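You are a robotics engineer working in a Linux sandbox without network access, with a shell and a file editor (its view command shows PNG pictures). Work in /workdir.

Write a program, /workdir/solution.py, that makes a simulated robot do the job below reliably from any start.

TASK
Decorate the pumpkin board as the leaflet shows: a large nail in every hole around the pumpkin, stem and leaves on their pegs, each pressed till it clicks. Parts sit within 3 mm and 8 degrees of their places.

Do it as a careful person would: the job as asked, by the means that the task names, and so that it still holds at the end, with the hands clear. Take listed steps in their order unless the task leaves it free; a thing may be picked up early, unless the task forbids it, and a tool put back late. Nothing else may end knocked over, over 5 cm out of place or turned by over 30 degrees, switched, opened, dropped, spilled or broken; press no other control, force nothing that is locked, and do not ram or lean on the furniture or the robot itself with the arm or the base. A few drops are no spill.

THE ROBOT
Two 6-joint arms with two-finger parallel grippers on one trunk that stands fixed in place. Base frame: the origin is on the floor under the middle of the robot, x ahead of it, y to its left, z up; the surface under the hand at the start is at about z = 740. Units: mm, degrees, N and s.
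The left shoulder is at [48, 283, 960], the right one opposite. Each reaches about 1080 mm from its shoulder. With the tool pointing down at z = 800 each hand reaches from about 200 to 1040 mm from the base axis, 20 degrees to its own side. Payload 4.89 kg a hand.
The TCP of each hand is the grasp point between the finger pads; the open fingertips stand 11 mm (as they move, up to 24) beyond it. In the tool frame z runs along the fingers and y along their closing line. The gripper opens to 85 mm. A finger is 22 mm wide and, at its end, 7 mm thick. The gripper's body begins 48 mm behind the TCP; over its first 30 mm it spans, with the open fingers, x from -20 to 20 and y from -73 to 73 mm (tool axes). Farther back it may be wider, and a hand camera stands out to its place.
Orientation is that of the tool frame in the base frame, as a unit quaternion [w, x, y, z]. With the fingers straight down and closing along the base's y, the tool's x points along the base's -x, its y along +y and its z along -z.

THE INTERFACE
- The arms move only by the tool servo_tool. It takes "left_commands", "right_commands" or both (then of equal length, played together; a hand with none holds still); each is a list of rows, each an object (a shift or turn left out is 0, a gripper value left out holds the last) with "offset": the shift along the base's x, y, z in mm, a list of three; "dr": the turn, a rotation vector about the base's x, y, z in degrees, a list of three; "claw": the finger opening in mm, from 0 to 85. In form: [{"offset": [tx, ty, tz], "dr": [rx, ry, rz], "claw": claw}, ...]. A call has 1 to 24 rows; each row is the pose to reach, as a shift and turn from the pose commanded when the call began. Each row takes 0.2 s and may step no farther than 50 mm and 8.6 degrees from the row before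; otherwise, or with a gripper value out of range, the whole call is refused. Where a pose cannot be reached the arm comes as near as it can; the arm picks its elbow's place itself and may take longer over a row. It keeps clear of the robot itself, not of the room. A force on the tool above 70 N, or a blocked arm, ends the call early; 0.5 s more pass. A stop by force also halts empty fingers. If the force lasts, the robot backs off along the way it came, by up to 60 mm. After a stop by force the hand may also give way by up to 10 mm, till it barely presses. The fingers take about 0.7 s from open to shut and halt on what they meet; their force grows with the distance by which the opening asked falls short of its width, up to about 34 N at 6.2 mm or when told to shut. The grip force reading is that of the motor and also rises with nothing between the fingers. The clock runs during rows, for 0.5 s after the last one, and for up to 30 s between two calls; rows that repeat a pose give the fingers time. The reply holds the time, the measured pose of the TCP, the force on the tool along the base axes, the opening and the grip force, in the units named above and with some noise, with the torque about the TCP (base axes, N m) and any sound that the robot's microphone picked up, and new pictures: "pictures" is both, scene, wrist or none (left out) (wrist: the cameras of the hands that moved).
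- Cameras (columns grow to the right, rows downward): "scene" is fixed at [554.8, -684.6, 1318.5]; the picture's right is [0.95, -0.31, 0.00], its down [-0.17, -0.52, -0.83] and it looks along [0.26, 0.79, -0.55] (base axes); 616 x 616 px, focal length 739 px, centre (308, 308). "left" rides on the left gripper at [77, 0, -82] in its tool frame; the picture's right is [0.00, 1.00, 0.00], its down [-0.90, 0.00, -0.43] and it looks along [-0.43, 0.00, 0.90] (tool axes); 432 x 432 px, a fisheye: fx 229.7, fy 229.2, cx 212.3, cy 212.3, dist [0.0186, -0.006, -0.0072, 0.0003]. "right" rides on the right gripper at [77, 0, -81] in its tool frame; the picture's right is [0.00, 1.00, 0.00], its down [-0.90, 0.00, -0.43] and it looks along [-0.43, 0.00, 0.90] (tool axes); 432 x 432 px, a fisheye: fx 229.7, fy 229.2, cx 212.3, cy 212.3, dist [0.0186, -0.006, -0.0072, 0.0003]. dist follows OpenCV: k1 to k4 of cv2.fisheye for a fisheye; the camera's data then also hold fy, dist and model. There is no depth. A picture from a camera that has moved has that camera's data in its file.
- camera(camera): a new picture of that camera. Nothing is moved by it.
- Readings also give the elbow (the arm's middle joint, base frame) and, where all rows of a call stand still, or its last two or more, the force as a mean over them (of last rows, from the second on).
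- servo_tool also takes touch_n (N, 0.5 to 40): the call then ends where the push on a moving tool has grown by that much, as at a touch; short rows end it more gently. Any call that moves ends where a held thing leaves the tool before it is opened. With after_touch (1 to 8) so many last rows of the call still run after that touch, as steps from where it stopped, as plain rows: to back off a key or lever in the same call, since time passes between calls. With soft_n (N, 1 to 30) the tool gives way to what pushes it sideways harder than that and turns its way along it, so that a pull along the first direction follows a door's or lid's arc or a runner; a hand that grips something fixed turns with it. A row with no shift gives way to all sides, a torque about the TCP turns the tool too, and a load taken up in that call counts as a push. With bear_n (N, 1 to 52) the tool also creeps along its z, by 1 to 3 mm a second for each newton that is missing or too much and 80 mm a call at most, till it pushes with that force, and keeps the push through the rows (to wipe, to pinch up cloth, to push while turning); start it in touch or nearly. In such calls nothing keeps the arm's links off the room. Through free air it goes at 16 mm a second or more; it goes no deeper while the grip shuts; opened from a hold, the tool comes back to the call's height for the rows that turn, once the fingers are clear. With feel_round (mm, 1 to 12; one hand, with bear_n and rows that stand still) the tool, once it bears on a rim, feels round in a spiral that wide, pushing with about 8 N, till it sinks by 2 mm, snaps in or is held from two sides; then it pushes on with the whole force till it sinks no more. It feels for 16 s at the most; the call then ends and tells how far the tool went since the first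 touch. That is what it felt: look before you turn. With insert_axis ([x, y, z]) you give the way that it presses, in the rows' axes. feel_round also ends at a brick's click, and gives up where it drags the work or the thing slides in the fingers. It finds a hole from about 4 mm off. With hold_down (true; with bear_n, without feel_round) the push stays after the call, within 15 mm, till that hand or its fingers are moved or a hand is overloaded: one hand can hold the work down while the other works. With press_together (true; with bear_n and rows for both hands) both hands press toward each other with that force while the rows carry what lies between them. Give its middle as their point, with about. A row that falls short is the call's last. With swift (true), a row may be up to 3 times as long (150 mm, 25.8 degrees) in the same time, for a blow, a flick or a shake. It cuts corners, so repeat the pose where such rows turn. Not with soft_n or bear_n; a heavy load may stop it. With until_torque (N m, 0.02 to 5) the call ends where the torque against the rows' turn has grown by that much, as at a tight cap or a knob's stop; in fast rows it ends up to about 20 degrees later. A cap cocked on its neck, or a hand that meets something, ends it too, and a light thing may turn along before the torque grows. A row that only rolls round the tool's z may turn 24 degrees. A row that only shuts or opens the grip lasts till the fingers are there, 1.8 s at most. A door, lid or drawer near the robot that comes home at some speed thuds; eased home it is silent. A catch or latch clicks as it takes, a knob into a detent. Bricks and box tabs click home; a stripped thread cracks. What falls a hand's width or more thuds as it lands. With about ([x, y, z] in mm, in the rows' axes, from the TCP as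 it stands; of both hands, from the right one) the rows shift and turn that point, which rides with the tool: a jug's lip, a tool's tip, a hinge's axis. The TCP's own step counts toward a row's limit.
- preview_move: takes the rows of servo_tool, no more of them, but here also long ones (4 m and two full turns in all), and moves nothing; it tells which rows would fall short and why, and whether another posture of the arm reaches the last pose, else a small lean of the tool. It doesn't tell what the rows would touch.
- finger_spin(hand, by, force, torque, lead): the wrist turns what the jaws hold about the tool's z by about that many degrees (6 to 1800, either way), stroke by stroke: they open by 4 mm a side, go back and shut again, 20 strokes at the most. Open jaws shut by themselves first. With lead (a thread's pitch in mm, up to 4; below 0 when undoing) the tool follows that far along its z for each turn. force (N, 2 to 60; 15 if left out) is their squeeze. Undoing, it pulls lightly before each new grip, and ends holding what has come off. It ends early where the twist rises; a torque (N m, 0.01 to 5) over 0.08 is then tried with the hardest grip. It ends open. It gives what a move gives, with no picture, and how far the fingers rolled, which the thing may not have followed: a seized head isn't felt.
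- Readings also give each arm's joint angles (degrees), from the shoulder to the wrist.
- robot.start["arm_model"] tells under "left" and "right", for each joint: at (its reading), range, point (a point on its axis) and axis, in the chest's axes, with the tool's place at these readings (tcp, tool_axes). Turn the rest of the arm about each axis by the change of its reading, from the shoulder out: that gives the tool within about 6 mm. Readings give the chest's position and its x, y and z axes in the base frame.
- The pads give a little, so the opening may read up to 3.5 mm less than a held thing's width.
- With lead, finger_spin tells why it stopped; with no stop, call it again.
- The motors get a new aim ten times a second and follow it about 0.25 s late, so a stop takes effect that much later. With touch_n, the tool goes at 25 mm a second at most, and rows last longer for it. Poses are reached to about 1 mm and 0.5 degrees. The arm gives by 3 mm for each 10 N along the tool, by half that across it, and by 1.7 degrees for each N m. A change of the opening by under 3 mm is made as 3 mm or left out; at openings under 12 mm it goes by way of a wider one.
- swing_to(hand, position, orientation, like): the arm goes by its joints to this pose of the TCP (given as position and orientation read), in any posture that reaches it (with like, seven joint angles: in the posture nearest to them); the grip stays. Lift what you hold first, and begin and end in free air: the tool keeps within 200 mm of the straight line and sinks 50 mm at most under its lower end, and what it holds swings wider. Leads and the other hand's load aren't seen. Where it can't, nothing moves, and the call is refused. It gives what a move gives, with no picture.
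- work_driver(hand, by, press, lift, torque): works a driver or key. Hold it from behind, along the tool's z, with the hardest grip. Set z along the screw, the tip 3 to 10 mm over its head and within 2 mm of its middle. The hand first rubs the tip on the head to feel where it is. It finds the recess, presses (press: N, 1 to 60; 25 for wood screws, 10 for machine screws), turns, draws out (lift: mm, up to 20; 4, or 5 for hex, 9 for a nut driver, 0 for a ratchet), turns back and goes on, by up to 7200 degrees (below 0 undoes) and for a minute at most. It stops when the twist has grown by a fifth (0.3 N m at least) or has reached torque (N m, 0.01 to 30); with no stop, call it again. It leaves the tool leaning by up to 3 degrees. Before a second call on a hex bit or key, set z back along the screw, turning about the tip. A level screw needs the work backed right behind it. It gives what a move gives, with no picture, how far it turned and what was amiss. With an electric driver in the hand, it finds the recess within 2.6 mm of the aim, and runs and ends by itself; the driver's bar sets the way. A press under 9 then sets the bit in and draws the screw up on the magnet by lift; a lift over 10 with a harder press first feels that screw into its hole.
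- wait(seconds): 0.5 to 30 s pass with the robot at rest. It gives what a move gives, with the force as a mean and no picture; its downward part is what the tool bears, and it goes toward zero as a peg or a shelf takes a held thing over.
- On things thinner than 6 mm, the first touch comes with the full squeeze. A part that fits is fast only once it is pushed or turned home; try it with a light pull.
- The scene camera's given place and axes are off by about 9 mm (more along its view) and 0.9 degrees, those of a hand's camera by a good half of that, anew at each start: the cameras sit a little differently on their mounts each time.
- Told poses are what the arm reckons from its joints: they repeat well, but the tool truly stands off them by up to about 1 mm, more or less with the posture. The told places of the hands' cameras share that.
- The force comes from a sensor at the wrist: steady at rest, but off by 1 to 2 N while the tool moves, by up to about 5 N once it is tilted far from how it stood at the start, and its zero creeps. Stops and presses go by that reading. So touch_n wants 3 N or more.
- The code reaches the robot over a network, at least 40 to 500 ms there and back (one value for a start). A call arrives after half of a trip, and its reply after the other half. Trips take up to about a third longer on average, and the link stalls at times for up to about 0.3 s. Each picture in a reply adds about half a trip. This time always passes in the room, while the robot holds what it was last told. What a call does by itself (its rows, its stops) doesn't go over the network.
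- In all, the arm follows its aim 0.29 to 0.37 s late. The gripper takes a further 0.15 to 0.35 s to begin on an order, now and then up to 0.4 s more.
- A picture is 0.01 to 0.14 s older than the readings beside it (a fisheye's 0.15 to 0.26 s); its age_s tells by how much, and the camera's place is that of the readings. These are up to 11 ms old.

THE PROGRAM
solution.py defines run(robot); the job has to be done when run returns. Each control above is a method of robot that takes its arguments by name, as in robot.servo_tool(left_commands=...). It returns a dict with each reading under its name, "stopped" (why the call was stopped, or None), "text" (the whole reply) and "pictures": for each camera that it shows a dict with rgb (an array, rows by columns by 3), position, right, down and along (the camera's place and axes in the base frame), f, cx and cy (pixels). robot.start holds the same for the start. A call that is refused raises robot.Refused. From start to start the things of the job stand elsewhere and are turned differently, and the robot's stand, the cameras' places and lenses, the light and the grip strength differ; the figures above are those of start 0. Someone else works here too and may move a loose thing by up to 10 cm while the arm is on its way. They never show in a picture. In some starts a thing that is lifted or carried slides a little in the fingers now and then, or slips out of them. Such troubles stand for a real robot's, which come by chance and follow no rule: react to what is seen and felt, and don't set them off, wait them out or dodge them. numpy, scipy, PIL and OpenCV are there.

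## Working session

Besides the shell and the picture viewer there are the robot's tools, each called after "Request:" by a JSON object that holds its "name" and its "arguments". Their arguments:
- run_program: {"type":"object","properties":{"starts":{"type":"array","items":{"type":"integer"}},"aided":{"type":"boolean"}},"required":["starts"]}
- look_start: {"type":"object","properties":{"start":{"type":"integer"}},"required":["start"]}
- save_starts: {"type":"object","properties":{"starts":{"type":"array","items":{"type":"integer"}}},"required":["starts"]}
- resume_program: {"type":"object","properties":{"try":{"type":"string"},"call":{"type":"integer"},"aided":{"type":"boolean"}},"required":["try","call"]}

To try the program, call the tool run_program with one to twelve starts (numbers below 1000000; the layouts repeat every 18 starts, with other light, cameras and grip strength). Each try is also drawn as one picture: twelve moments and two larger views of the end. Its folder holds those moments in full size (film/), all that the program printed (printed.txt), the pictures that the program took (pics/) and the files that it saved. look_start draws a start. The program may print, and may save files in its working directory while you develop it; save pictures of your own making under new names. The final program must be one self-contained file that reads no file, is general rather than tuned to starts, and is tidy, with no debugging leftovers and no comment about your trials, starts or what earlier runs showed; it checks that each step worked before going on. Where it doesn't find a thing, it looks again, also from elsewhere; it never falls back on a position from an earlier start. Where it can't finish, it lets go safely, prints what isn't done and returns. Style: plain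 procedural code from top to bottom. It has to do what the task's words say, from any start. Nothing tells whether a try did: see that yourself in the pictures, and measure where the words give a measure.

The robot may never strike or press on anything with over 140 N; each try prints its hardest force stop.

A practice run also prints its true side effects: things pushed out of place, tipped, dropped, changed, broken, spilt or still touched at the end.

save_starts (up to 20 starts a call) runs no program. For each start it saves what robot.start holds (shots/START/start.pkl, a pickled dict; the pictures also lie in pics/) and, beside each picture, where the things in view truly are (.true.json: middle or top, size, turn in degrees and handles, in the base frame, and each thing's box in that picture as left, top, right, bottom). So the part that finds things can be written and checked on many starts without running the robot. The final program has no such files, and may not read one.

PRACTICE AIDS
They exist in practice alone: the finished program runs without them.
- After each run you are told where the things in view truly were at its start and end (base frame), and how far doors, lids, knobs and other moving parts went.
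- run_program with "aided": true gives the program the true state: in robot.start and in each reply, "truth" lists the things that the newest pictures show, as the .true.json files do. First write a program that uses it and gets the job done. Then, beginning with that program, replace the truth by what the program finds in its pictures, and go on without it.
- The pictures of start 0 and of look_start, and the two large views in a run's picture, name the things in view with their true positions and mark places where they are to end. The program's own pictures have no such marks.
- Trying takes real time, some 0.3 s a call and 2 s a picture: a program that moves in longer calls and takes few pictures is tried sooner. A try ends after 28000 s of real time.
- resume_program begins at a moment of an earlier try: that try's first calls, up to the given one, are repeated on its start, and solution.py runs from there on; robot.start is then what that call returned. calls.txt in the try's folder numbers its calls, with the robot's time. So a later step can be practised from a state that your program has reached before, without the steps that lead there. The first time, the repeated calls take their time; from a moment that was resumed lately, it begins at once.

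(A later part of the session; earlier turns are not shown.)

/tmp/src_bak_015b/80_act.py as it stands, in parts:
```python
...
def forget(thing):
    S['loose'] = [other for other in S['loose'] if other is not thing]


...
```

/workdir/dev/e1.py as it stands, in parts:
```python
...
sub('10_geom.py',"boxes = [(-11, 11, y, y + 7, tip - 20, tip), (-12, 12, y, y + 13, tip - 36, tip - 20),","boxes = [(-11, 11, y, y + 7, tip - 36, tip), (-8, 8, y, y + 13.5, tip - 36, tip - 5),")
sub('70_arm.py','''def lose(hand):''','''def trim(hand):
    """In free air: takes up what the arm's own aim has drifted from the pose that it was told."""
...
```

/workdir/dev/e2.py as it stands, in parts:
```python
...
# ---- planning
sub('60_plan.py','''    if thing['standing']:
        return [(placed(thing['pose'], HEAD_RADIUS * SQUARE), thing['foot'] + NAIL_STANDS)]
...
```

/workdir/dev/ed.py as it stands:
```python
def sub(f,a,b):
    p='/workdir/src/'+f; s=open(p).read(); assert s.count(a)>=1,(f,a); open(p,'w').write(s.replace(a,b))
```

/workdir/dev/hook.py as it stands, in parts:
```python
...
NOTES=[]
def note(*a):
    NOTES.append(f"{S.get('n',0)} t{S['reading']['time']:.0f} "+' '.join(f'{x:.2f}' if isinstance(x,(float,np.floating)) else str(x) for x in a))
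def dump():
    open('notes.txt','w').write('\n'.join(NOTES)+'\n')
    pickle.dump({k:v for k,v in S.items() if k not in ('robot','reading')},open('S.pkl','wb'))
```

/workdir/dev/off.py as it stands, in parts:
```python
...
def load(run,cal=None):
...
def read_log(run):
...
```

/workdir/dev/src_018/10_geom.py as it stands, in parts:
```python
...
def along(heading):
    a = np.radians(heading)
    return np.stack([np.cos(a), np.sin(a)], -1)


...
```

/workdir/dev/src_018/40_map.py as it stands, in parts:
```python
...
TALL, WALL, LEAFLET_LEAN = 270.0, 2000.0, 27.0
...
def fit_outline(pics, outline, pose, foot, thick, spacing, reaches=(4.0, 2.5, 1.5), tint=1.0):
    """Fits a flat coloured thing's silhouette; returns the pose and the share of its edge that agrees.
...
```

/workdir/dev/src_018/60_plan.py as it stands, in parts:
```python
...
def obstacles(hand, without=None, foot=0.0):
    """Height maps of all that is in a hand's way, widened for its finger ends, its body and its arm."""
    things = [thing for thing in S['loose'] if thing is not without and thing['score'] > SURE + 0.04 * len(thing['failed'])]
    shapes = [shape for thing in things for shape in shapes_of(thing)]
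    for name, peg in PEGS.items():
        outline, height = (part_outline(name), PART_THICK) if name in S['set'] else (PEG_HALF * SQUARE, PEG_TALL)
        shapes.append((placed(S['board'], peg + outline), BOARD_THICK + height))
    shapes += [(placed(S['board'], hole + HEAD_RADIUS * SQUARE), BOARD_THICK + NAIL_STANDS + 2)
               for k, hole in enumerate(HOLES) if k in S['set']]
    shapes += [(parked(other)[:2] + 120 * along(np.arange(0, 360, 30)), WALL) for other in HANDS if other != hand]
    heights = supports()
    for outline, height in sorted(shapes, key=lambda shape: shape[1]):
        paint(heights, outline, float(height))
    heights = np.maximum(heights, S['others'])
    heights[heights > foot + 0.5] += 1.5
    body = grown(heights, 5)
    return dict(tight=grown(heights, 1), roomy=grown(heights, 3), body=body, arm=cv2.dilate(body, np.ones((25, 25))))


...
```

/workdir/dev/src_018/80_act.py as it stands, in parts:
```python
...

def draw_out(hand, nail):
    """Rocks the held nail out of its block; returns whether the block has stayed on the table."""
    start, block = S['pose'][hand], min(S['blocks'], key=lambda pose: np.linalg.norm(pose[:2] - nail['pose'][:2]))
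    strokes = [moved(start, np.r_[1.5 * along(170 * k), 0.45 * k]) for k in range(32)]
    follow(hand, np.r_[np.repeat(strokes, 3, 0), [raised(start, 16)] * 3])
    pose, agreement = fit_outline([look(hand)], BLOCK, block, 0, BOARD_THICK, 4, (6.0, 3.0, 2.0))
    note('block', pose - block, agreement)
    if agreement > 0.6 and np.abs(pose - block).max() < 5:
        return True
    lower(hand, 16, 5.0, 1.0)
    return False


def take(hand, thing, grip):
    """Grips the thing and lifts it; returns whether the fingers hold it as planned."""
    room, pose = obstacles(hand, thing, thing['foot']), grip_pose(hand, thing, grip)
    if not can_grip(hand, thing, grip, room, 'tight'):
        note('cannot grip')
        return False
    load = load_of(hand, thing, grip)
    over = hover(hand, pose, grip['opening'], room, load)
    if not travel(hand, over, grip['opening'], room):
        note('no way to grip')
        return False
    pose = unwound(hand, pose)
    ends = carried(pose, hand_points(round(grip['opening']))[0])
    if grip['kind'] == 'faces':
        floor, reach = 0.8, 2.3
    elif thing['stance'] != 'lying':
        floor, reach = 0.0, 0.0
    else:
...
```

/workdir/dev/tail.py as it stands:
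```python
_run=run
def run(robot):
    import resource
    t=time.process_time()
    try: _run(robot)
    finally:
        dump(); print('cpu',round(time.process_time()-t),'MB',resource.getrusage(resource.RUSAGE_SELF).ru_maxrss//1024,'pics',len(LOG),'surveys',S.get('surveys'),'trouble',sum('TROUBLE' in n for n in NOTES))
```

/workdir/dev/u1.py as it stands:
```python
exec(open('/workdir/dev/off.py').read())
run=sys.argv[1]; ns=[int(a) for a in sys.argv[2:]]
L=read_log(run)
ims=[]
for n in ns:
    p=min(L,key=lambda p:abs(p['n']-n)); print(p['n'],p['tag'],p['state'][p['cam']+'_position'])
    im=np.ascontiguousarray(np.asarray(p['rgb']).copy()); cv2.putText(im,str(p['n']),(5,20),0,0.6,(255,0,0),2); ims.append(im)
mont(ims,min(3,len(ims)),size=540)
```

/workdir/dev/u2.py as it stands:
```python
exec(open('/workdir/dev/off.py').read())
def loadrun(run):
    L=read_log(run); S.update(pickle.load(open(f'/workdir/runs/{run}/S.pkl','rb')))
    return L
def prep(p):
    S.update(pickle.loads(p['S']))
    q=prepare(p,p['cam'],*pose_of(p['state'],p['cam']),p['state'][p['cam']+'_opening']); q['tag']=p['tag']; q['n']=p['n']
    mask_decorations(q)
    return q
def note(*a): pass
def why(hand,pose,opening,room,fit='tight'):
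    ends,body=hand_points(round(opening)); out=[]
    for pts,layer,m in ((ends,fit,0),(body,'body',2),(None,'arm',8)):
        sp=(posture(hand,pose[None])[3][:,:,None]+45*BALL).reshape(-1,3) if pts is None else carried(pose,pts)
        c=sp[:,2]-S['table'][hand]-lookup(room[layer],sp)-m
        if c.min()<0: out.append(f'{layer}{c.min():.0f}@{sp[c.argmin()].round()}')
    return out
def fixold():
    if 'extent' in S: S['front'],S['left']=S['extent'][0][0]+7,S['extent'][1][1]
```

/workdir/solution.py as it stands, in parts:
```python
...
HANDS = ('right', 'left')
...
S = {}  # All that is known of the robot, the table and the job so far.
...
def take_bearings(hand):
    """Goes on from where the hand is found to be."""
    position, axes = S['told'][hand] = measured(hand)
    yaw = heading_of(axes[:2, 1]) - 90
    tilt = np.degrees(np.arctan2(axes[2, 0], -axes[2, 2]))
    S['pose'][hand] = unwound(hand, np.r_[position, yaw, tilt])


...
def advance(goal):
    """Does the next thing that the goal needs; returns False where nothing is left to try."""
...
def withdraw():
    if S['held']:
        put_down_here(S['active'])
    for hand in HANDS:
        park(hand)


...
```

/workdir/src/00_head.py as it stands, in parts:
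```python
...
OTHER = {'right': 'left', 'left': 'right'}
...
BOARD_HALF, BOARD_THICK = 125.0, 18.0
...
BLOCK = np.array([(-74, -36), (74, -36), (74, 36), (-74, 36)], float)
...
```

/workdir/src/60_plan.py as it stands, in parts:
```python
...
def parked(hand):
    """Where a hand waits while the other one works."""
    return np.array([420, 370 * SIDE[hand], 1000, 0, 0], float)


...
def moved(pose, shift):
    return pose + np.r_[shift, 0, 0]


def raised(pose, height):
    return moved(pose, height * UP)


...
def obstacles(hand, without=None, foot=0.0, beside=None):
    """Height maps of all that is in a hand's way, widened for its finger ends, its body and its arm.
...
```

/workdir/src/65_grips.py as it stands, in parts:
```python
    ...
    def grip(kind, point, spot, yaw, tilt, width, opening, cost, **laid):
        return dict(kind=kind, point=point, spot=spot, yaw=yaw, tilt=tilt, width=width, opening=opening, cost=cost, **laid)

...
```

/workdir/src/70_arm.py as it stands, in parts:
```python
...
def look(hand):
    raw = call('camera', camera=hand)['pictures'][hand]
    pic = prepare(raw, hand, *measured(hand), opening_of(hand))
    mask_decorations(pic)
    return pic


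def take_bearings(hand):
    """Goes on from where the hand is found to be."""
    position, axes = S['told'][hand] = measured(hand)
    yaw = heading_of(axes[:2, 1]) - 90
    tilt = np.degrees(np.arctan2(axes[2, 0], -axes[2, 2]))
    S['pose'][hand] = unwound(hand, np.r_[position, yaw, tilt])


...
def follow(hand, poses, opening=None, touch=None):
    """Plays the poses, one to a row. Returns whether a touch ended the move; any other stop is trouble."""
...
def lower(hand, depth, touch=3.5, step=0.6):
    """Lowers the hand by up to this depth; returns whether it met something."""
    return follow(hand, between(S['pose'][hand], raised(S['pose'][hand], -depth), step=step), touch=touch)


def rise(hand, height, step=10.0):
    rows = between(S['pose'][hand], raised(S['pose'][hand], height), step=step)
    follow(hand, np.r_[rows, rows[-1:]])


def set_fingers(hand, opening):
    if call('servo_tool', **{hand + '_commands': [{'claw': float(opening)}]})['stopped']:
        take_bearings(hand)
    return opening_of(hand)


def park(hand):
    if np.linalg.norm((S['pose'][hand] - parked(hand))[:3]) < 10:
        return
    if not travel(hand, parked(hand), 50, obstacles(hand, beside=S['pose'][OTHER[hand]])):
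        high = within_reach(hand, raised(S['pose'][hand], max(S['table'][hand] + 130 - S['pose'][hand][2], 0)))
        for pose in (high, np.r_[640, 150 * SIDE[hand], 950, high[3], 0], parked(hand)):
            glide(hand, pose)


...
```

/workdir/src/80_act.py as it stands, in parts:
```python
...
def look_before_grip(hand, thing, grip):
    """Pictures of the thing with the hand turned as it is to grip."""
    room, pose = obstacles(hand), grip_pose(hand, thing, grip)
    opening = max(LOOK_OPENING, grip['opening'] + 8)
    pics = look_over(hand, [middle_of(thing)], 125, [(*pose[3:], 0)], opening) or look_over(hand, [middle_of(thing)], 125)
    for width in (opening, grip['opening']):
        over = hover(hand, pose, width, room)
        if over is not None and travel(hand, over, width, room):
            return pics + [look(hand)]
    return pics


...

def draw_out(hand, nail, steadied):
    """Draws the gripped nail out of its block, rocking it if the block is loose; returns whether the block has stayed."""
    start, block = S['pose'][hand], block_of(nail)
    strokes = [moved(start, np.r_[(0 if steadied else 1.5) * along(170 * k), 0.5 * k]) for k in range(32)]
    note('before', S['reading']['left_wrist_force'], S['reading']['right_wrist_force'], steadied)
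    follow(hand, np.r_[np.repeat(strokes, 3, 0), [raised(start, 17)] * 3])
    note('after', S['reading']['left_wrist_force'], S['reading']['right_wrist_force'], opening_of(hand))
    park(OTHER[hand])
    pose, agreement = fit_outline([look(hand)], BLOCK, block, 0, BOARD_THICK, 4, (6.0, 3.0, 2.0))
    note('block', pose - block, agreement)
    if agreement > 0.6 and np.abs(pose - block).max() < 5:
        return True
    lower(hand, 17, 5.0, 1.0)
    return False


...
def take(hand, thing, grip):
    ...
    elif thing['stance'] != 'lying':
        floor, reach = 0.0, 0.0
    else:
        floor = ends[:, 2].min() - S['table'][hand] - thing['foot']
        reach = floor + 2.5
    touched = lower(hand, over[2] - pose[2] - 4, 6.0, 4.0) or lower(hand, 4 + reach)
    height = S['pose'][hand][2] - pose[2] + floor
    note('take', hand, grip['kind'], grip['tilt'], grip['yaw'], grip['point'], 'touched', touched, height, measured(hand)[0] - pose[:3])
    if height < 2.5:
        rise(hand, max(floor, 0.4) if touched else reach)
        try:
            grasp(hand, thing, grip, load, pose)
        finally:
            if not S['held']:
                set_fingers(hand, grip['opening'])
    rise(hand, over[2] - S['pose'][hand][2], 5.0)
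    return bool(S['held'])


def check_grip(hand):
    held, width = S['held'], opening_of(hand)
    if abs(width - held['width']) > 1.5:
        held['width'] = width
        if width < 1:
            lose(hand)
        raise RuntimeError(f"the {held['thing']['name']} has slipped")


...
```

```bash
cd /workdir && cut -c1-330 runs/019_start33/notes.txt | tail -n +2; sed -n 128,147p runs/019_start48/calls.txt; python3 dev/u1.py 019_start48 127 146 152 154 157 159
```

```text
116 t193 GOAL 4 right head -34.00 True
124 t239 doubt (array([770.87, 204.09,   0.  ]), 0.64, 0.0)
131 t249 look nail [771.45 205.05   0.  ] 0.76 -> (array([771.87, 204.01,   0.  ]), 0.84, 0.0)
135 t261 take right head -34.00 45 [-7.3  0.  20.6] touched False 0.00 [-0.04  0.01  0.09]
136 t262 hold [805.56 248.19 777.32 -90.   -32.  ]
142 t278 width 10.70 28.00
142 t278 before [-1.6, -0.1, 3.0] [0.0, 0.6, 1.3] True
147 t301 after [-1.6, -0.2, 3.3] [-0.5, 1.0, 0.6] 10.70
149 t305 TEXT left hand out of reach, approached as far as the arm can: row 5 (row 5: the arm would meet the other arm; short by 29.0 mm and 4.0 degrees)
150 t307 TEXT right hand out of reach, approached as far as the arm can: row 1 (row 1: the arm can't take that pose from this posture; short by 0.0 mm and 3.0 degrees)
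150 t307 TROUBLE RuntimeError('the left hand was stopped on its way')
150 t307 GOAL 4 right head -34.00 True
152 t314 TEXT left hand out of reach, approached as far as the arm can: row 2 (row 2: the arm would meet the other arm; short by 32.0 mm and 5.0 degrees)
152 t314 TROUBLE RuntimeError('the left hand was stopped on its way')
152 t314 GOAL 4 right head -34.00 True
154 t322 TEXT left hand out of reach, approached as far as the arm can: row 1 (row 1: the arm would meet the other arm; short by 32.0 mm and 5.0 degrees)
154 t322 TROUBLE RuntimeError('the left hand was stopped on its way')
154 t322 GOAL 4 right head -34.00 True
156 t329 TEXT left hand out of reach, approached as far as the arm can: row 1 (row 1: the arm would meet the other arm; short by 32.0 mm and 5.0 degrees)
156 t329 TROUBLE RuntimeError('the left hand was stopped on its way')
156 t329 GOAL 4 right head -34.00 True
158 t336 TEXT left hand out of reach, approached as far as the arm can: row 1 (row 1: the arm would meet the other arm; short by 32.0 mm and 5.0 degrees)
158 t336 TROUBLE RuntimeError('the left hand was stopped on its way')
158 t336 GOAL 4 right head -34.00 True
160 t344 TEXT left hand out of reach, approached as far as the arm can: row 1 (row 1: the arm would meet the other arm; short by 32.0 mm and 5.0 degrees)
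160 t344 TROUBLE RuntimeError('the left hand was stopped on its way')
160 t344 GOAL 4 right head -34.00 True
162 t351 TEXT left hand out of reach, approached as far as the arm can: row 1 (row 1: the arm would meet the other arm; short by 32.0 mm and 5.0 degrees)
162 t351 TROUBLE RuntimeError('the left hand was stopped on its way')
163 t352 TEXT right hand out of reach, approached as far as the arm can: row 1 (row 1: the arm would meet the other arm; short by 30.0 mm and 2.0 degrees)
128 283.7 s servo_tool
129 287.5 s servo_tool
130 289.9 s servo_tool
131 292.4 s servo_tool
132 293.7 s servo_tool
133 295.6 s servo_tool
134 301.2 s servo_tool
135 303.3 s servo_tool
136 307.8 s servo_tool
137 309.6 s servo_tool
138 315.4 s servo_tool
139 321.2 s servo_tool
140 327.0 s servo_tool
141 332.8 s servo_tool
142 334.4 s servo_tool
143 336.3 s servo_tool
144 339.6 s servo_tool
145 343.8 s servo_tool
146 344.1 s camera
147 348.9 s servo_tool
127 look_over/examine/fetch [717.3, 297.3, 772.5]
146 draw_out/grasp/take [702.3, 247.8, 814.0]
152 look_over/look_before_grip/fetch [795.2, 275.5, 839.1]
154 look_before_grip/fetch/advance [702.0, 243.2, 826.6]
157 look_over/examine/fetch [743.0, 324.8, 772.6]
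159 look_over/examine/fetch [697.6, 350.1, 772.5]
```

View /workdir/runs/019_start33/film.png

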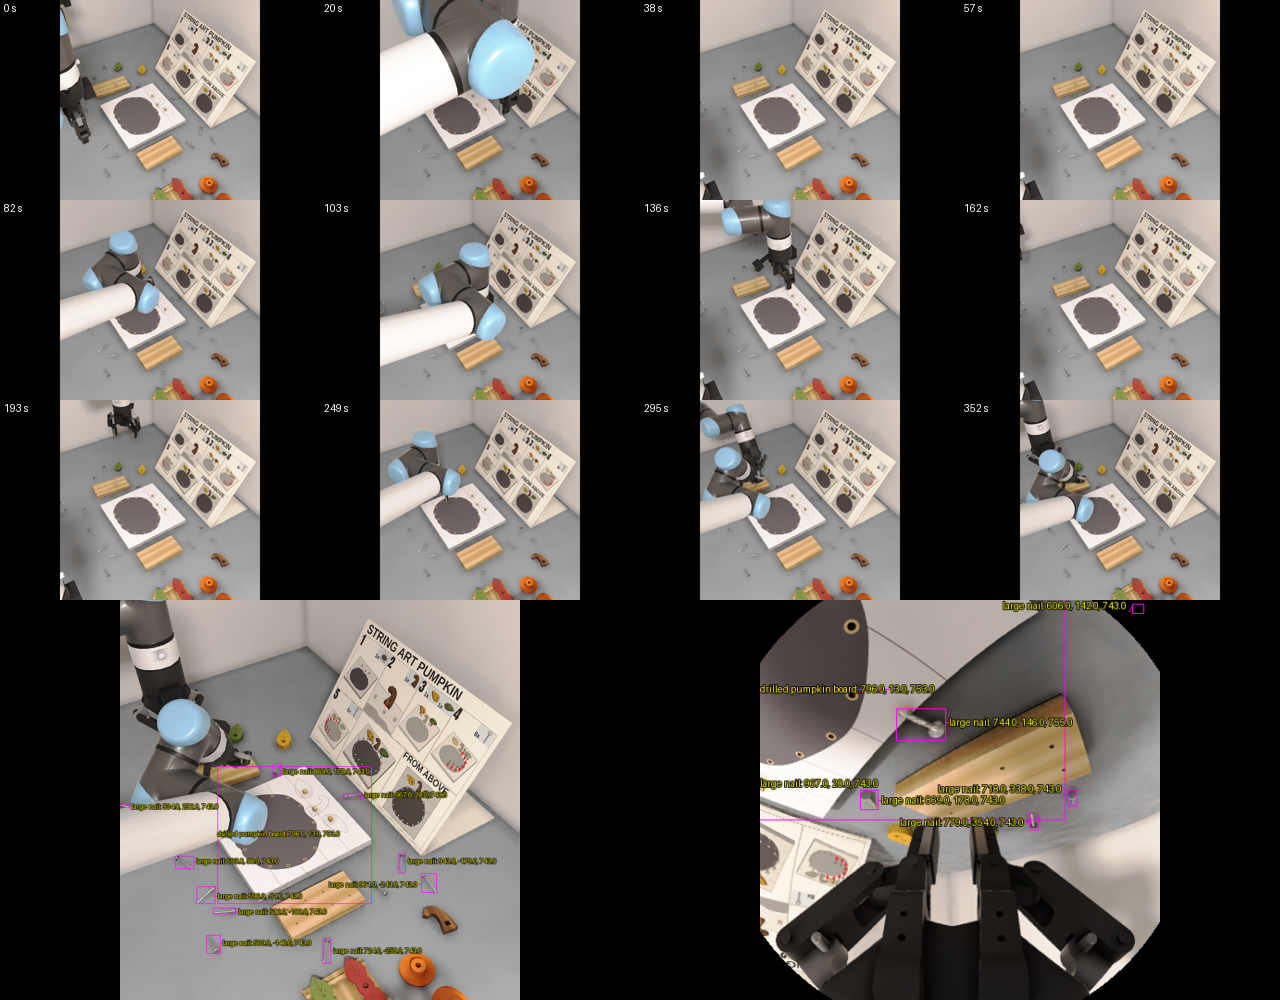

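```bash
cd /workdir && cat > dev/mkstate.py <<'E'
exec(open('/workdir/dev/off.py').read())
run,n=sys.argv[1],int(sys.argv[2])
st=pickle.load(open(f'/workdir/runs/{run}/S.pkl','rb')); L=read_log(run)
p=min((p for p in L if p['n']>n),key=lambda p:p['n']); st.update(pickle.loads(p['S']))
st.update(search=[],surveys=[0],held=None)
for t in st['loose']: t['failed']=[]
pickle.dump(st,open(f'/workdir/dev/state_{run}.pkl','wb')); print(p['n'],st['blocks'],len(st['loose']))
E
python3 dev/mkstate.py 019_start48 115; python3 dev/mkstate.py 019_start30 115; python3 dev/mkstate.py 019_start33 116
cat > dev/tail_res.py <<'E'
def run(robot):
    S.update(pickle.load(open(f'/workdir/dev/state_{RUN}.pkl','rb')))
    S.update(robot=robot, reading=robot.start)
    for hand in HANDS: take_bearings(hand)
    global things_for, holding_pose, survey
    spot=[t for t in S['loose'] if t['stance']=='standing'][0]['pose'][:2].copy()
    old=[t for t in S['loose'] if t['stance']!='standing']
    things_for=lambda goal:[t for t in S['loose'] if not any(t is o for o in old)]
    if SINGLE: holding_pose=lambda *a:None
    def survey(): raise KeyError
    for _ in range(12):
        try:
            if 4 in S['done'] or not advance(4): break
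        except RuntimeError as trouble: note('TROUBLE',repr(trouble))
        except KeyError: break
    withdraw()
    print('\n'.join(n[:200] for n in NOTES))
E
cat > dev/r.sh <<'E'
#!/bin/bash
cd /workdir; (cat src/[0-9]*.py dev/hook.py; echo "RUN='$1'; $2"; cat dev/tail_res.py dev/tail.py) > solution.py; python3 -m py_compile solution.py
E
bash dev/r.sh 019_start48 "SINGLE=True"
```

```text
118 [array([760.05, 230.13,   0.12]), array([ 760.75, -179.86,    0.02])] 21
118 [array([760.19, 230.51,   0.11]), array([ 760.37, -180.42,    0.05])] 20
122 [array([754.41, 223.51,  -4.72]), array([ 760.01, -179.69,    0.  ])] 23
```

Request:
{"name": "resume_program", "arguments": {"try": "019_start48", "call": 115, "aided": true}}

```text
start 48: the program ran to its end; ended at 456 s after 101 calls; force stops 0; side effects: none; picture: runs/020_start48/film.png
truly, at the start (base frame, mm): drilled pumpkin board middle [810.0, 25.0, 753.0], turned -90.0 degrees; large nail middle [639.0, -70.0, 743.0], turned -88.0 degrees; large nail middle [635.0, 232.0, 743.0], turned 88.0 degrees; large nail middle [817.0, 308.0, 743.0], turned 94.0 degrees; large nail middle [516.0, 193.0, 743.0], turned -143.0 degrees; large nail middle [635.0, 138.0, 743.0], turned 154.0 degrees; large nail middle [720.0, 248.0, 767.0], turned 66.0 degrees; large nail middle [792.0, 368.0, 743.0], turned 136.0 degrees; large nail middle [526.0, -12.0, 743.0], turned -146.0 degrees; large nail middle [676.0, -259.0, 743.0], turned -98.0 degrees; large nail middle [627.0, -178.0, 743.0], turned 156.0 degrees; large nail middle [545.0, -235.0, 743.0], turned 161.0 degrees; large nail middle [612.0, 20.0, 743.0], turned 138.0 degrees; curly stem middle [903.0, -204.0, 746.0], turned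 75.0 degrees; thick green leaf middle [898.0, 204.0, 746.0], turned -87.0 degrees; thick yellow leaf middle [593.0, 84.0, 746.0], turned 1.0 degrees
truly, at the end (base frame, mm): drilled pumpkin board middle [810.0, 25.0, 753.0], turned -90.0 degrees; large nail middle [958.0, 106.0, 743.0], turned -100.0 degrees; large nail middle [639.0, -70.0, 743.0], turned -88.0 degrees; large nail middle [635.0, 232.0, 743.0], turned 88.0 degrees; large nail middle [516.0, 193.0, 743.0], turned -143.0 degrees; large nail middle [635.0, 138.0, 743.0], turned 154.0 degrees; large nail middle [766.0, -68.0, 766.0], turned 76.0 degrees; large nail middle [792.0, 368.0, 743.0], turned 136.0 degrees; large nail middle [526.0, -12.0, 743.0], turned -146.0 degrees; large nail middle [676.0, -259.0, 743.0], turned -98.0 degrees; large nail middle [860.0, -132.0, 743.0], turned 99.0 degrees; large nail middle [627.0, -178.0, 743.0], turned 156.0 degrees; large nail middle [545.0, -235.0, 743.0], turned 161.0 degrees; large nail middle [612.0, 20.0, 743.0], turned 138.0 degrees; curly stem middle [903.0, -204.0, 746.0], turned 75.0 degrees; thick green leaf middle [898.0, 204.0, 746.0], turned -87.0 degrees
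469 t231 GOAL 4 left head -34.00 True
474 t240 doubt (array([720.02, 248.05,   0.  ]), 0.98, 0.0)
481 t251 look nail [719.52 247.55   0.  ] 0.72 -> (array([720.02, 247.55,   0.  ]), 0.95, 0.0)
485 t262 take left head -34.00 0 [-7.3  0.  20.6] touched False 0.00 [0.25 0.25 0.34]
486 t264 hold None
487 t265 width 10.70 42.00
487 t265 before [0.2, 1.8, 1.9] [-0.2, 0.3, 0.0] False
492 t290 after [0.2, -0.2, 0.5] [-0.3, 0.4, -0.1] 10.50
493 t290 block [-1.5   7.56 10.01] 0.98
496 t297 GOAL 4 left head -34.00 True
501 t303 doubt None
508 t314 look nail [720.02 247.55   0.  ] 0.95 -> None
508 t314 search [720.02 247.55]
518 t325 doubt None
524 t347 look nail [760.71 198.33 184.28] 0.26 -> None
524 t347 GOAL 4 left shank 0 False
530 t360 look nail [735.21 240.09 158.71] 0.92 -> (array([735.3 , 239.83, 158.66]), 0.96, 0.61)
534 t371 take left shank 0 180 [ 0.    0.   21.06] touched True 0.44 [ 0.1  -0.04  0.07]
536 t374 width 2.70 36.50
540 t389 laid [540. 300.  40.] 0.07 2.70
542 t394 GOAL 4 left head 50.00 True
547 t400 look nail [540. 300.  40.] 1.00 -> (array([541.53, 300.48,  40.27]), 0.91, 0.57)
551 t410 take left head 50.00 180 [-7.3  0.  20.6] touched True 0.77 [ 0.23 -0.23  0.5 ]
553 t413 width 10.50 41.10
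557 t422 board [809.6   24.47 270.29]
562 t432 nail 4 yaw -30.00 drop -0.86 True [-0.26 -0.5 ]
564 t438 probe (0, 0) 4.50 [0.2  0.21]
565 t444 pushed 12.00 [0.25 0.13] True [-3.2, 1.2, 16.1]
cpu 23 MB 191 pics 25 surveys [0] trouble 0
```

```bash
cd /workdir && cp -r src dev/src_019_twohand && cp dev/src_018/{60_plan,65_grips,80_act}.py src/ && python3 - <<'E'
import sys,re; sys.path.insert(0,'dev')
from ed import sub
sub('70_arm.py',"obstacles(hand, beside=S['pose'][OTHER[hand]])","obstacles(hand)")
sub('60_plan.py','''    shapes += [(parked(other)[:2] + 120 * along(np.arange(0, 360, 30)), WALL) for other in HANDS if other != hand]
''','''    shapes.append((parked(OTHER[hand])[:2] + 120 * along(np.arange(0, 360, 30)), WALL))
''')
s=open('src/80_act.py').read()
a=s.index('def draw_out'); b=s.index('def take')
s=s[:a]+'''def draw_out(hand, nail):
    """Rocks the gripped nail out of its block; returns whether the block has stayed on the table."""
    start, block = S['pose'][hand], min(S['blocks'], key=lambda pose: np.linalg.norm(pose[:2] - nail['pose'][:2]))
    strokes = [moved(start, np.r_[1.5 * along(170 * k), 0.45 * k]) for k in range(32)]
    follow(hand, np.r_[np.repeat(strokes, 3, 0), [raised(start, 16)] * 3])
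    pose, agreement = fit_outline([look(hand)], BLOCK, block, 0, BOARD_THICK, 4, (9.0, 6.0, 3.0, 2.0))
    note('block', pose - block, agreement)
    if agreement > 0.75:
        block[:] = pose
    else:
        lower(hand, 16, 5.0, 1.0)
    return agreement > 0.75


def grasp(hand, thing, grip, load):
    """Shuts the fingers on the thing; it counts as held if they have it as planned, else they open again."""
    low = S['pose'][hand][2] - S['table'][hand] - thing['foot']
    try:
        width = set_fingers(hand, 0)
        note('width', width, S['reading'][hand + '_gripper_force'])
        as_planned = width > 8 if grip['kind'] == 'askew' else abs(width - grip['width']) < 2.6
        if as_planned and (width > 1 or grip['kind'] == 'faces') and (thing['stance'] != 'standing' or draw_out(hand, thing)):
            S['held'] = dict(thing=dict(thing), grip=grip, load=load, width=width, low=low, tries=0)
            forget(thing)
    finally:
        if not S['held']:
            set_fingers(hand, grip['opening'])


'''+s[b:]
a=s.index("    if height < 2.5:\n        rise(hand, max(floor"); b=s.index('def check_grip')
s=s[:a]+'''    if height < 2.5:
        rise(hand, max(floor, 0.4) if touched else reach)
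        grasp(hand, thing, grip, load)
    rise(hand, over[2] - S['pose'][hand][2], 5.0)
    return bool(S['held'])


'''+s[b:]
open('src/80_act.py','w').write(s)
E
cat > dev/h3.py <<'E'
exec(open('/workdir/dev/u2.py').read())
for run in ('018_start48','018_start33','019_start48','020_start48'):
    L=loadrun(run); b0=None
    for p in L:
        if p['tag'].startswith(('run/run','draw_out')):
            q=prep(p); nail=[t for t in S['loose'] if t['stance']=='standing'][0]
            block=min(S['blocks'], key=lambda pose: np.linalg.norm(pose[:2] - nail['pose'][:2]))
            print(run,p['n'],p['state']['left_position'][2],[ (np.round(r[0]-block,1).tolist(),round(r[1],2)) for r in (fit_outline([q], BLOCK, block, 0, BOARD_THICK, 4, R) for R in ((6.,3.,2.),(9.,6.,3.,2.)))])
E
python3 dev/h3.py; grep TRIAL runs/018_start33/notes.txt | cut -c1-200
```

```text
018_start48 126 797.5 [([3.3, 10.0, 13.0], np.float64(0.9)), ([3.2, 10.2, 13.3], np.float64(0.93))]
018_start48 130 806.6 [([-6.3, 10.6, 10.9], np.float64(0.54)), ([-5.9, 8.7, 13.9], np.float64(0.67))]
018_start48 144 797.5 [([-8.2, -3.6, -1.1], np.float64(0.89)), ([-8.1, -3.7, -1.2], np.float64(0.89))]
018_start33 127 797.0 [([0.5, -0.2, -0.2], np.float64(1.0)), ([0.5, -0.2, -0.2], np.float64(1.0))]
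018_start33 131 805.6 [([0.2, -0.0, -0.2], np.float64(0.96)), ([0.2, -0.0, -0.2], np.float64(0.96))]
018_start33 145 796.8 [([-0.3, -0.1, -0.0], np.float64(0.95)), ([-0.3, -0.1, -0.0], np.float64(0.94))]
018_start33 151 805.2 [([-3.0, -0.4, -1.4], np.float64(0.95)), ([-3.0, -0.4, -1.4], np.float64(0.95))]
018_start33 165 796.8 [([-2.6, 0.2, -1.2], np.float64(0.97)), ([-2.6, 0.2, -1.2], np.float64(0.97))]
018_start33 169 805.8 [([-2.6, 0.2, -1.2], np.float64(0.96)), ([-2.6, 0.2, -1.2], np.float64(0.96))]
018_start33 183 796.8 [([0.3, 1.9, 0.7], np.float64(0.95)), ([0.3, 1.9, 0.7], np.float64(0.94))]
018_start33 189 805.8 [([-1.6, 2.4, 0.0], np.float64(0.96)), ([-1.6, 2.4, 0.0], np.float64(0.96))]
018_start33 203 796.2 [([-1.9, 1.2, -0.4], np.float64(0.76)), ([-1.9, 1.2, -0.4], np.float64(0.75))]
018_start33 207 805.4 [([-2.1, 0.5, -0.2], np.float64(0.87)), ([-2.1, 0.5, -0.2], np.float64(0.89))]
018_start33 221 796.9 [([-0.0, -0.3, 0.1], np.float64(0.72)), ([-0.1, -0.3, 0.1], np.float64(0.72))]
018_start33 227 805.8 [([-0.9, -2.0, -1.1], np.float64(0.79)), ([-0.9, -2.1, -1.1], np.float64(0.78))]
018_start33 241 797.0 [([0.6, -2.2, -1.3], np.float64(0.73)), ([0.5, -2.2, -1.3], np.float64(0.73))]
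018_start33 245 805.7 [([-4.5, 7.2, -1.5], np.float64(0.61)), ([-4.6, 7.3, -1.6], np.float64(0.61))]
018_start33 259 796.4 [([1.4, -1.5, 0.4], np.float64(0.78)), ([1.4, -1.5, 0.4], np.float64(0.78))]
018_start33 265 805.4 [([1.7, -3.7, 0.1], np.float64(0.9)), ([1.7, -3.7, 0.1], np.float64(0.9))]
018_start33 279 796.1 [([0.7, -3.2, -0.7], np.float64(0.96)), ([0.8, -3.2, -0.7], np.float64(0.95))]
018_start33 283 805.6 [([-0.5, -5.1, -6.1], np.float64(0.59)), ([-0.5, -5.1, -6.1], np.float64(0.59))]
018_start33 297 796.4 [([2.3, 2.0, -5.9], np.float64(0.89)), ([2.3, 2.0, -5.9], np.float64(0.9))]
018_start33 303 805.4 [([2.3, 2.4, -6.2], np.float64(0.94)), ([2.3, 2.4, -6.2], np.float64(0.94))]
018_start33 317 796.5 [([0.6, 0.9, -0.5], np.float64(0.92)), ([0.6, 0.9, -0.5], np.float64(0.92))]
018_start33 325 812.6 [([-2.3, 2.8, -0.9], np.float64(0.93)), ([-2.3, 2.8, -0.9], np.float64(0.9))]
018_start33 327 832.4 [([-2.9, 3.0, -0.9], np.float64(0.97)), ([-2.9, 3.0, -0.9], np.float64(0.96))]
019_start48 146 814.0 [([9.8, 10.5, 9.9], np.float64(0.91)), ([9.8, 10.2, 10.4], np.float64(0.98))]
020_start48 493 814.1 [([-1.5, 7.6, 10.0], np.float64(0.98)), ([-1.5, 7.6, 10.0], np.float64(0.99))]
131 t246 TRIAL 0 0 0 w 10.70 f [0.4, 0.0, 0.4] [0.6, 0.2, 0.6] [0.4, 0.0, -0.3] b0 [ 0.47 -0.17 -0.23] 1.00 b1 [-0.24  0.13  0.05] 0.96
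151 t286 TRIAL 0 0 1 w 10.70 f [0.0, -0.3, -0.1] [0.0, -0.2, 0.7] [0.7, -0.4, 0.3] b0 [-0.34 -0.13 -0.04] 0.95 b1 [-2.66 -0.25 -1.33] 0.95
169 t313 TRIAL 0 2 0 w 10.70 f [0.4, -0.2, 0.6] [0.3, -0.8, 0.8] [-0.2, -0.1, 0.4] b0 [-2.6   0.24 -1.23] 0.97 b1 [0.   0.   0.04] 0.96
189 t353 TRIAL 0 2 1 w 10.70 f [0.6, -0.3, 0.5] [0.0, -0.1, 0.5] [0.5, -0.9, 1.0] b0 [0.31 1.9  0.67] 0.95 b1 [-1.92  0.54 -0.63] 0.96
207 t382 TRIAL 60 0 0 w 10.40 f [0.6, 0.1, -0.4] [0.9, -0.1, 0.1] [0.5, -0.3, -0.1] b0 [-1.93  1.24 -0.39] 0.76 b1 [-0.16 -0.71  0.23] 0.90
227 t421 TRIAL 60 0 1 w 10.70 f [0.7, 0.2, 0.6] [1.0, 0.1, 0.5] [1.3, -0.4, 0.4] b0 [-0.04 -0.27  0.14] 0.72 b1 [-0.87 -1.78 -1.25] 0.79
245 t448 TRIAL 60 -2 0 w 10.70 f [0.6, -0.1, -0.3] [1.2, -1.0, 0.3] [1.2, -0.2, -1.5] b0 [ 0.55 -2.21 -1.31] 0.73 b1 [-5.1   9.42 -0.15] 0.61
265 t488 TRIAL 60 -2 1 w 10.70 f [0.0, -0.1, -0.2] [0.8, -0.2, 0.0] [1.4, -0.3, -0.3] b0 [ 1.43 -1.49  0.42] 0.78 b1 [ 0.3  -2.23 -0.36] 0.90
283 t518 TRIAL -60 1 0 w 10.70 f [-0.3, -0.4, 0.8] [-0.2, -0.1, 0.7] [-0.7, 0.0, -1.2] b0 [ 0.75 -3.2  -0.67] 0.96 b1 [-1.29 -1.9  -5.43] 0.59
303 t558 TRIAL -60 1 1 w 10.70 f [-0.9, -1.0, 0.0] [-0.3, -0.6, 0.5] [0.4, 0.6, 1.0] b0 [ 2.27  1.98 -5.89] 0.89 b1 [ 0.07  0.41 -0.32] 0.94
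325 t606 TRIAL -30 0 2 w 10.70 f [0.1, -0.4, 1.2] [-0.4, -0.6, 0.8] [-0.1, 0.1, 0.6] b0 [ 0.63  0.89 -0.5 ] 0.92 b1 [-2.96  1.96 -0.42] 0.92
```

```bash
cd /workdir && sed -i 's/4, (9.0, 6.0, 3.0, 2.0))/4, (6.0, 3.0, 2.0))/; s/if agreement > 0.75:/if agreement > 0.7:/; s/return agreement > 0.75/return agreement > 0.7/' src/80_act.py && cat dev/par.sh dev/z1.py && bash dev/b.sh src/90_run.py dev/tail.py
```

```text
cd /workdir; export OMP_NUM_THREADS=1; (python3 dev/$1 0,1,2,3,4,5,6,7,8 $2 > /tmp/a.txt 2>&1 &  python3 dev/$1 9,10,11,12,13,14,15,16,17 $2 > /tmp/b.txt 2>&1; wait); cat /tmp/a.txt /tmp/b.txt
# Monte Carlo: things moved by up to 10 cm; nails dropped on the decorated board
exec(open('/workdir/dev/u2.py').read())
TR=pickle.load(open('/workdir/dev/truth.pkl','rb'))
PARK={h:parked(h) for h in HANDS}
def setup(s):
    S.update(pickle.load(open(f'/workdir/dev/map{s}.pkl','rb'))); fixold(); S['others']=S['others'].astype(np.float32)
    parts,N,St=pickle.load(open(f'/workdir/dev/things{s}.pkl','rb'))
    for n,p in parts.items(): paint(S['others'],placed(p['pose'],part_outline(n)),0,14)
    T=[t for t in TR[s] if t['name']=='large nail']
    N=[n for n in N if min(np.linalg.norm(n['pose'][:2]-t['centre'][:2]) for t in T)<7 or n['score']>0.55]
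    S['loose']=[dict(t,failed=[],score=1.0,standing=t.get('standing',False)) for t in list(parts.values())+N+St]; S['done']=[]; S['set']=[]; S['pose']=dict(PARK); S['active']='right'
def fits(t,foot):
    room=obstacles('left',t,foot)['tight']
    return all((lookup(room,np.r_[o,edge_points(o,2)[0]] if i==0 else np.r_[o,edge_points(o,2)[0]]) <= foot+0.1).all() and (lookup(supports(),o)==foot).all() for i,(o,_) in enumerate(shapes_of(t)))
def full(t,goal):
    plan=plan_pick(t,goal)
    if plan is None: return 'NONE'
    c,h,g,d=plan; room=obstacles(h,t,t['foot']); load=load_of(h,t,g)
    a=hover(h,grip_pose(h,t,g),g['opening'],room,load)
    keep=S['loose']; S['loose']=[u for u in keep if u is not t]; room=obstacles(h); tag=''
    if route(h,PARK[h],a,g['opening'],room) is None: tag+='!R0'
    if not d:
        r=plan_rest(h,t,g,goal)
        if r is None: tag+='!B'
        elif route(h,a,raised(grip_pose(h,r,g),35),g['width'],room,load) is None: tag+='!R1'
    S['loose']=keep
    return tag or ('ok' if d else 'ok*')
if __name__=='__main__' and len(sys.argv)>2:
  for s in map(int,sys.argv[1].split(',')):
    setup(s); rng=np.random.default_rng(s); out=[]; t0=time.time()
    if sys.argv[2]=='move':
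      for k in range(12):
        t=S['loose'][k%3] if k<9 else S['loose'][rng.integers(3,len(S['loose']))]; old=t['pose']
        for _ in range(50):
            t['pose']=old+np.r_[rng.uniform(40,100)*along(rng.uniform(0,360)),rng.uniform(-30,30)]
            if t['pose'][0]>S['front']+30 and fits(t,0): break
        r=full(t,t['name'] if t['name'] in PEGS else 0); out.append(r if r.startswith('ok') else f"{r}:{t['name'][:2]}{t['pose'].round().tolist()}"); t['pose']=old
    else:
      S['loose']=[]
      for k in range(10):
        n=rng.integers(0,16); S['set']=list(PEGS)+list(range(n)); 
        for _ in range(200):
            at=HOLES[n]+rng.normal(0,25,2) if k%2 else rng.uniform(-120,120,2)
            t=dict(name='nail',pose=np.r_[placed(S['board'],at),rng.uniform(0,360)],foot=18.,standing=False,score=1.,failed=[]); S['loose']=[t]
            if fits(t,18.): break
        r=full(t,n); out.append(r if r.startswith('ok') else f"{r}:{n}{np.r_[at,wrap(t['pose'][2]-S['board'][2])].round().tolist()}")
    print(s,sum(o=='ok' for o in out),sum(o=='ok*' for o in out),*[o for o in out if not o.startswith('ok')],f'{time.time()-t0:.0f}s',flush=True)
```

```bash
cd /workdir && sed -i "s/standing=t.get('standing',False)/stance='standing' if t.get('standing') else 'lying'/; s/standing=False/stance='lying'/" dev/z1.py && time bash dev/par.sh z1.py move && time bash dev/par.sh z1.py drop
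```

```text
0 5 7 7s
1 9 3 5s
2 6 5 NONE:st[1028.0, -278.0, 337.0] 6s
3 9 3 5s
4 6 6 11s
5 7 4 NONE:st[1102.0, -276.0, 67.0] 5s
6 4 8 8s
7 5 7 8s
8 8 4 5s
9 7 5 7s
10 9 3 4s
11 6 6 7s
12 8 4 5s
13 6 5 NONE:st[970.0, -173.0, 190.0] 7s
14 6 6 6s
15 8 4 5s
16 11 1 3s
17 8 4 6s
0 2 8 6s
1 5 5 5s
2 4 6 6s
3 6 4 4s
4 3 7 6s
5 3 7 6s
6 4 6 6s
7 2 8 7s
8 3 7 6s
9 4 6 6s
10 4 6 6s
11 3 6 NONE:15[-71.0, 13.0, -96.0] 7s
12 4 6 5s
13 1 9 8s
14 4 6 6s
15 5 5 6s
16 3 7 7s
17 2 8 7s
real	0m59.442s
user	1m44.893s
sys	0m5.220s

real	0m57.348s
user	1m44.799s
sys	0m4.678s
```

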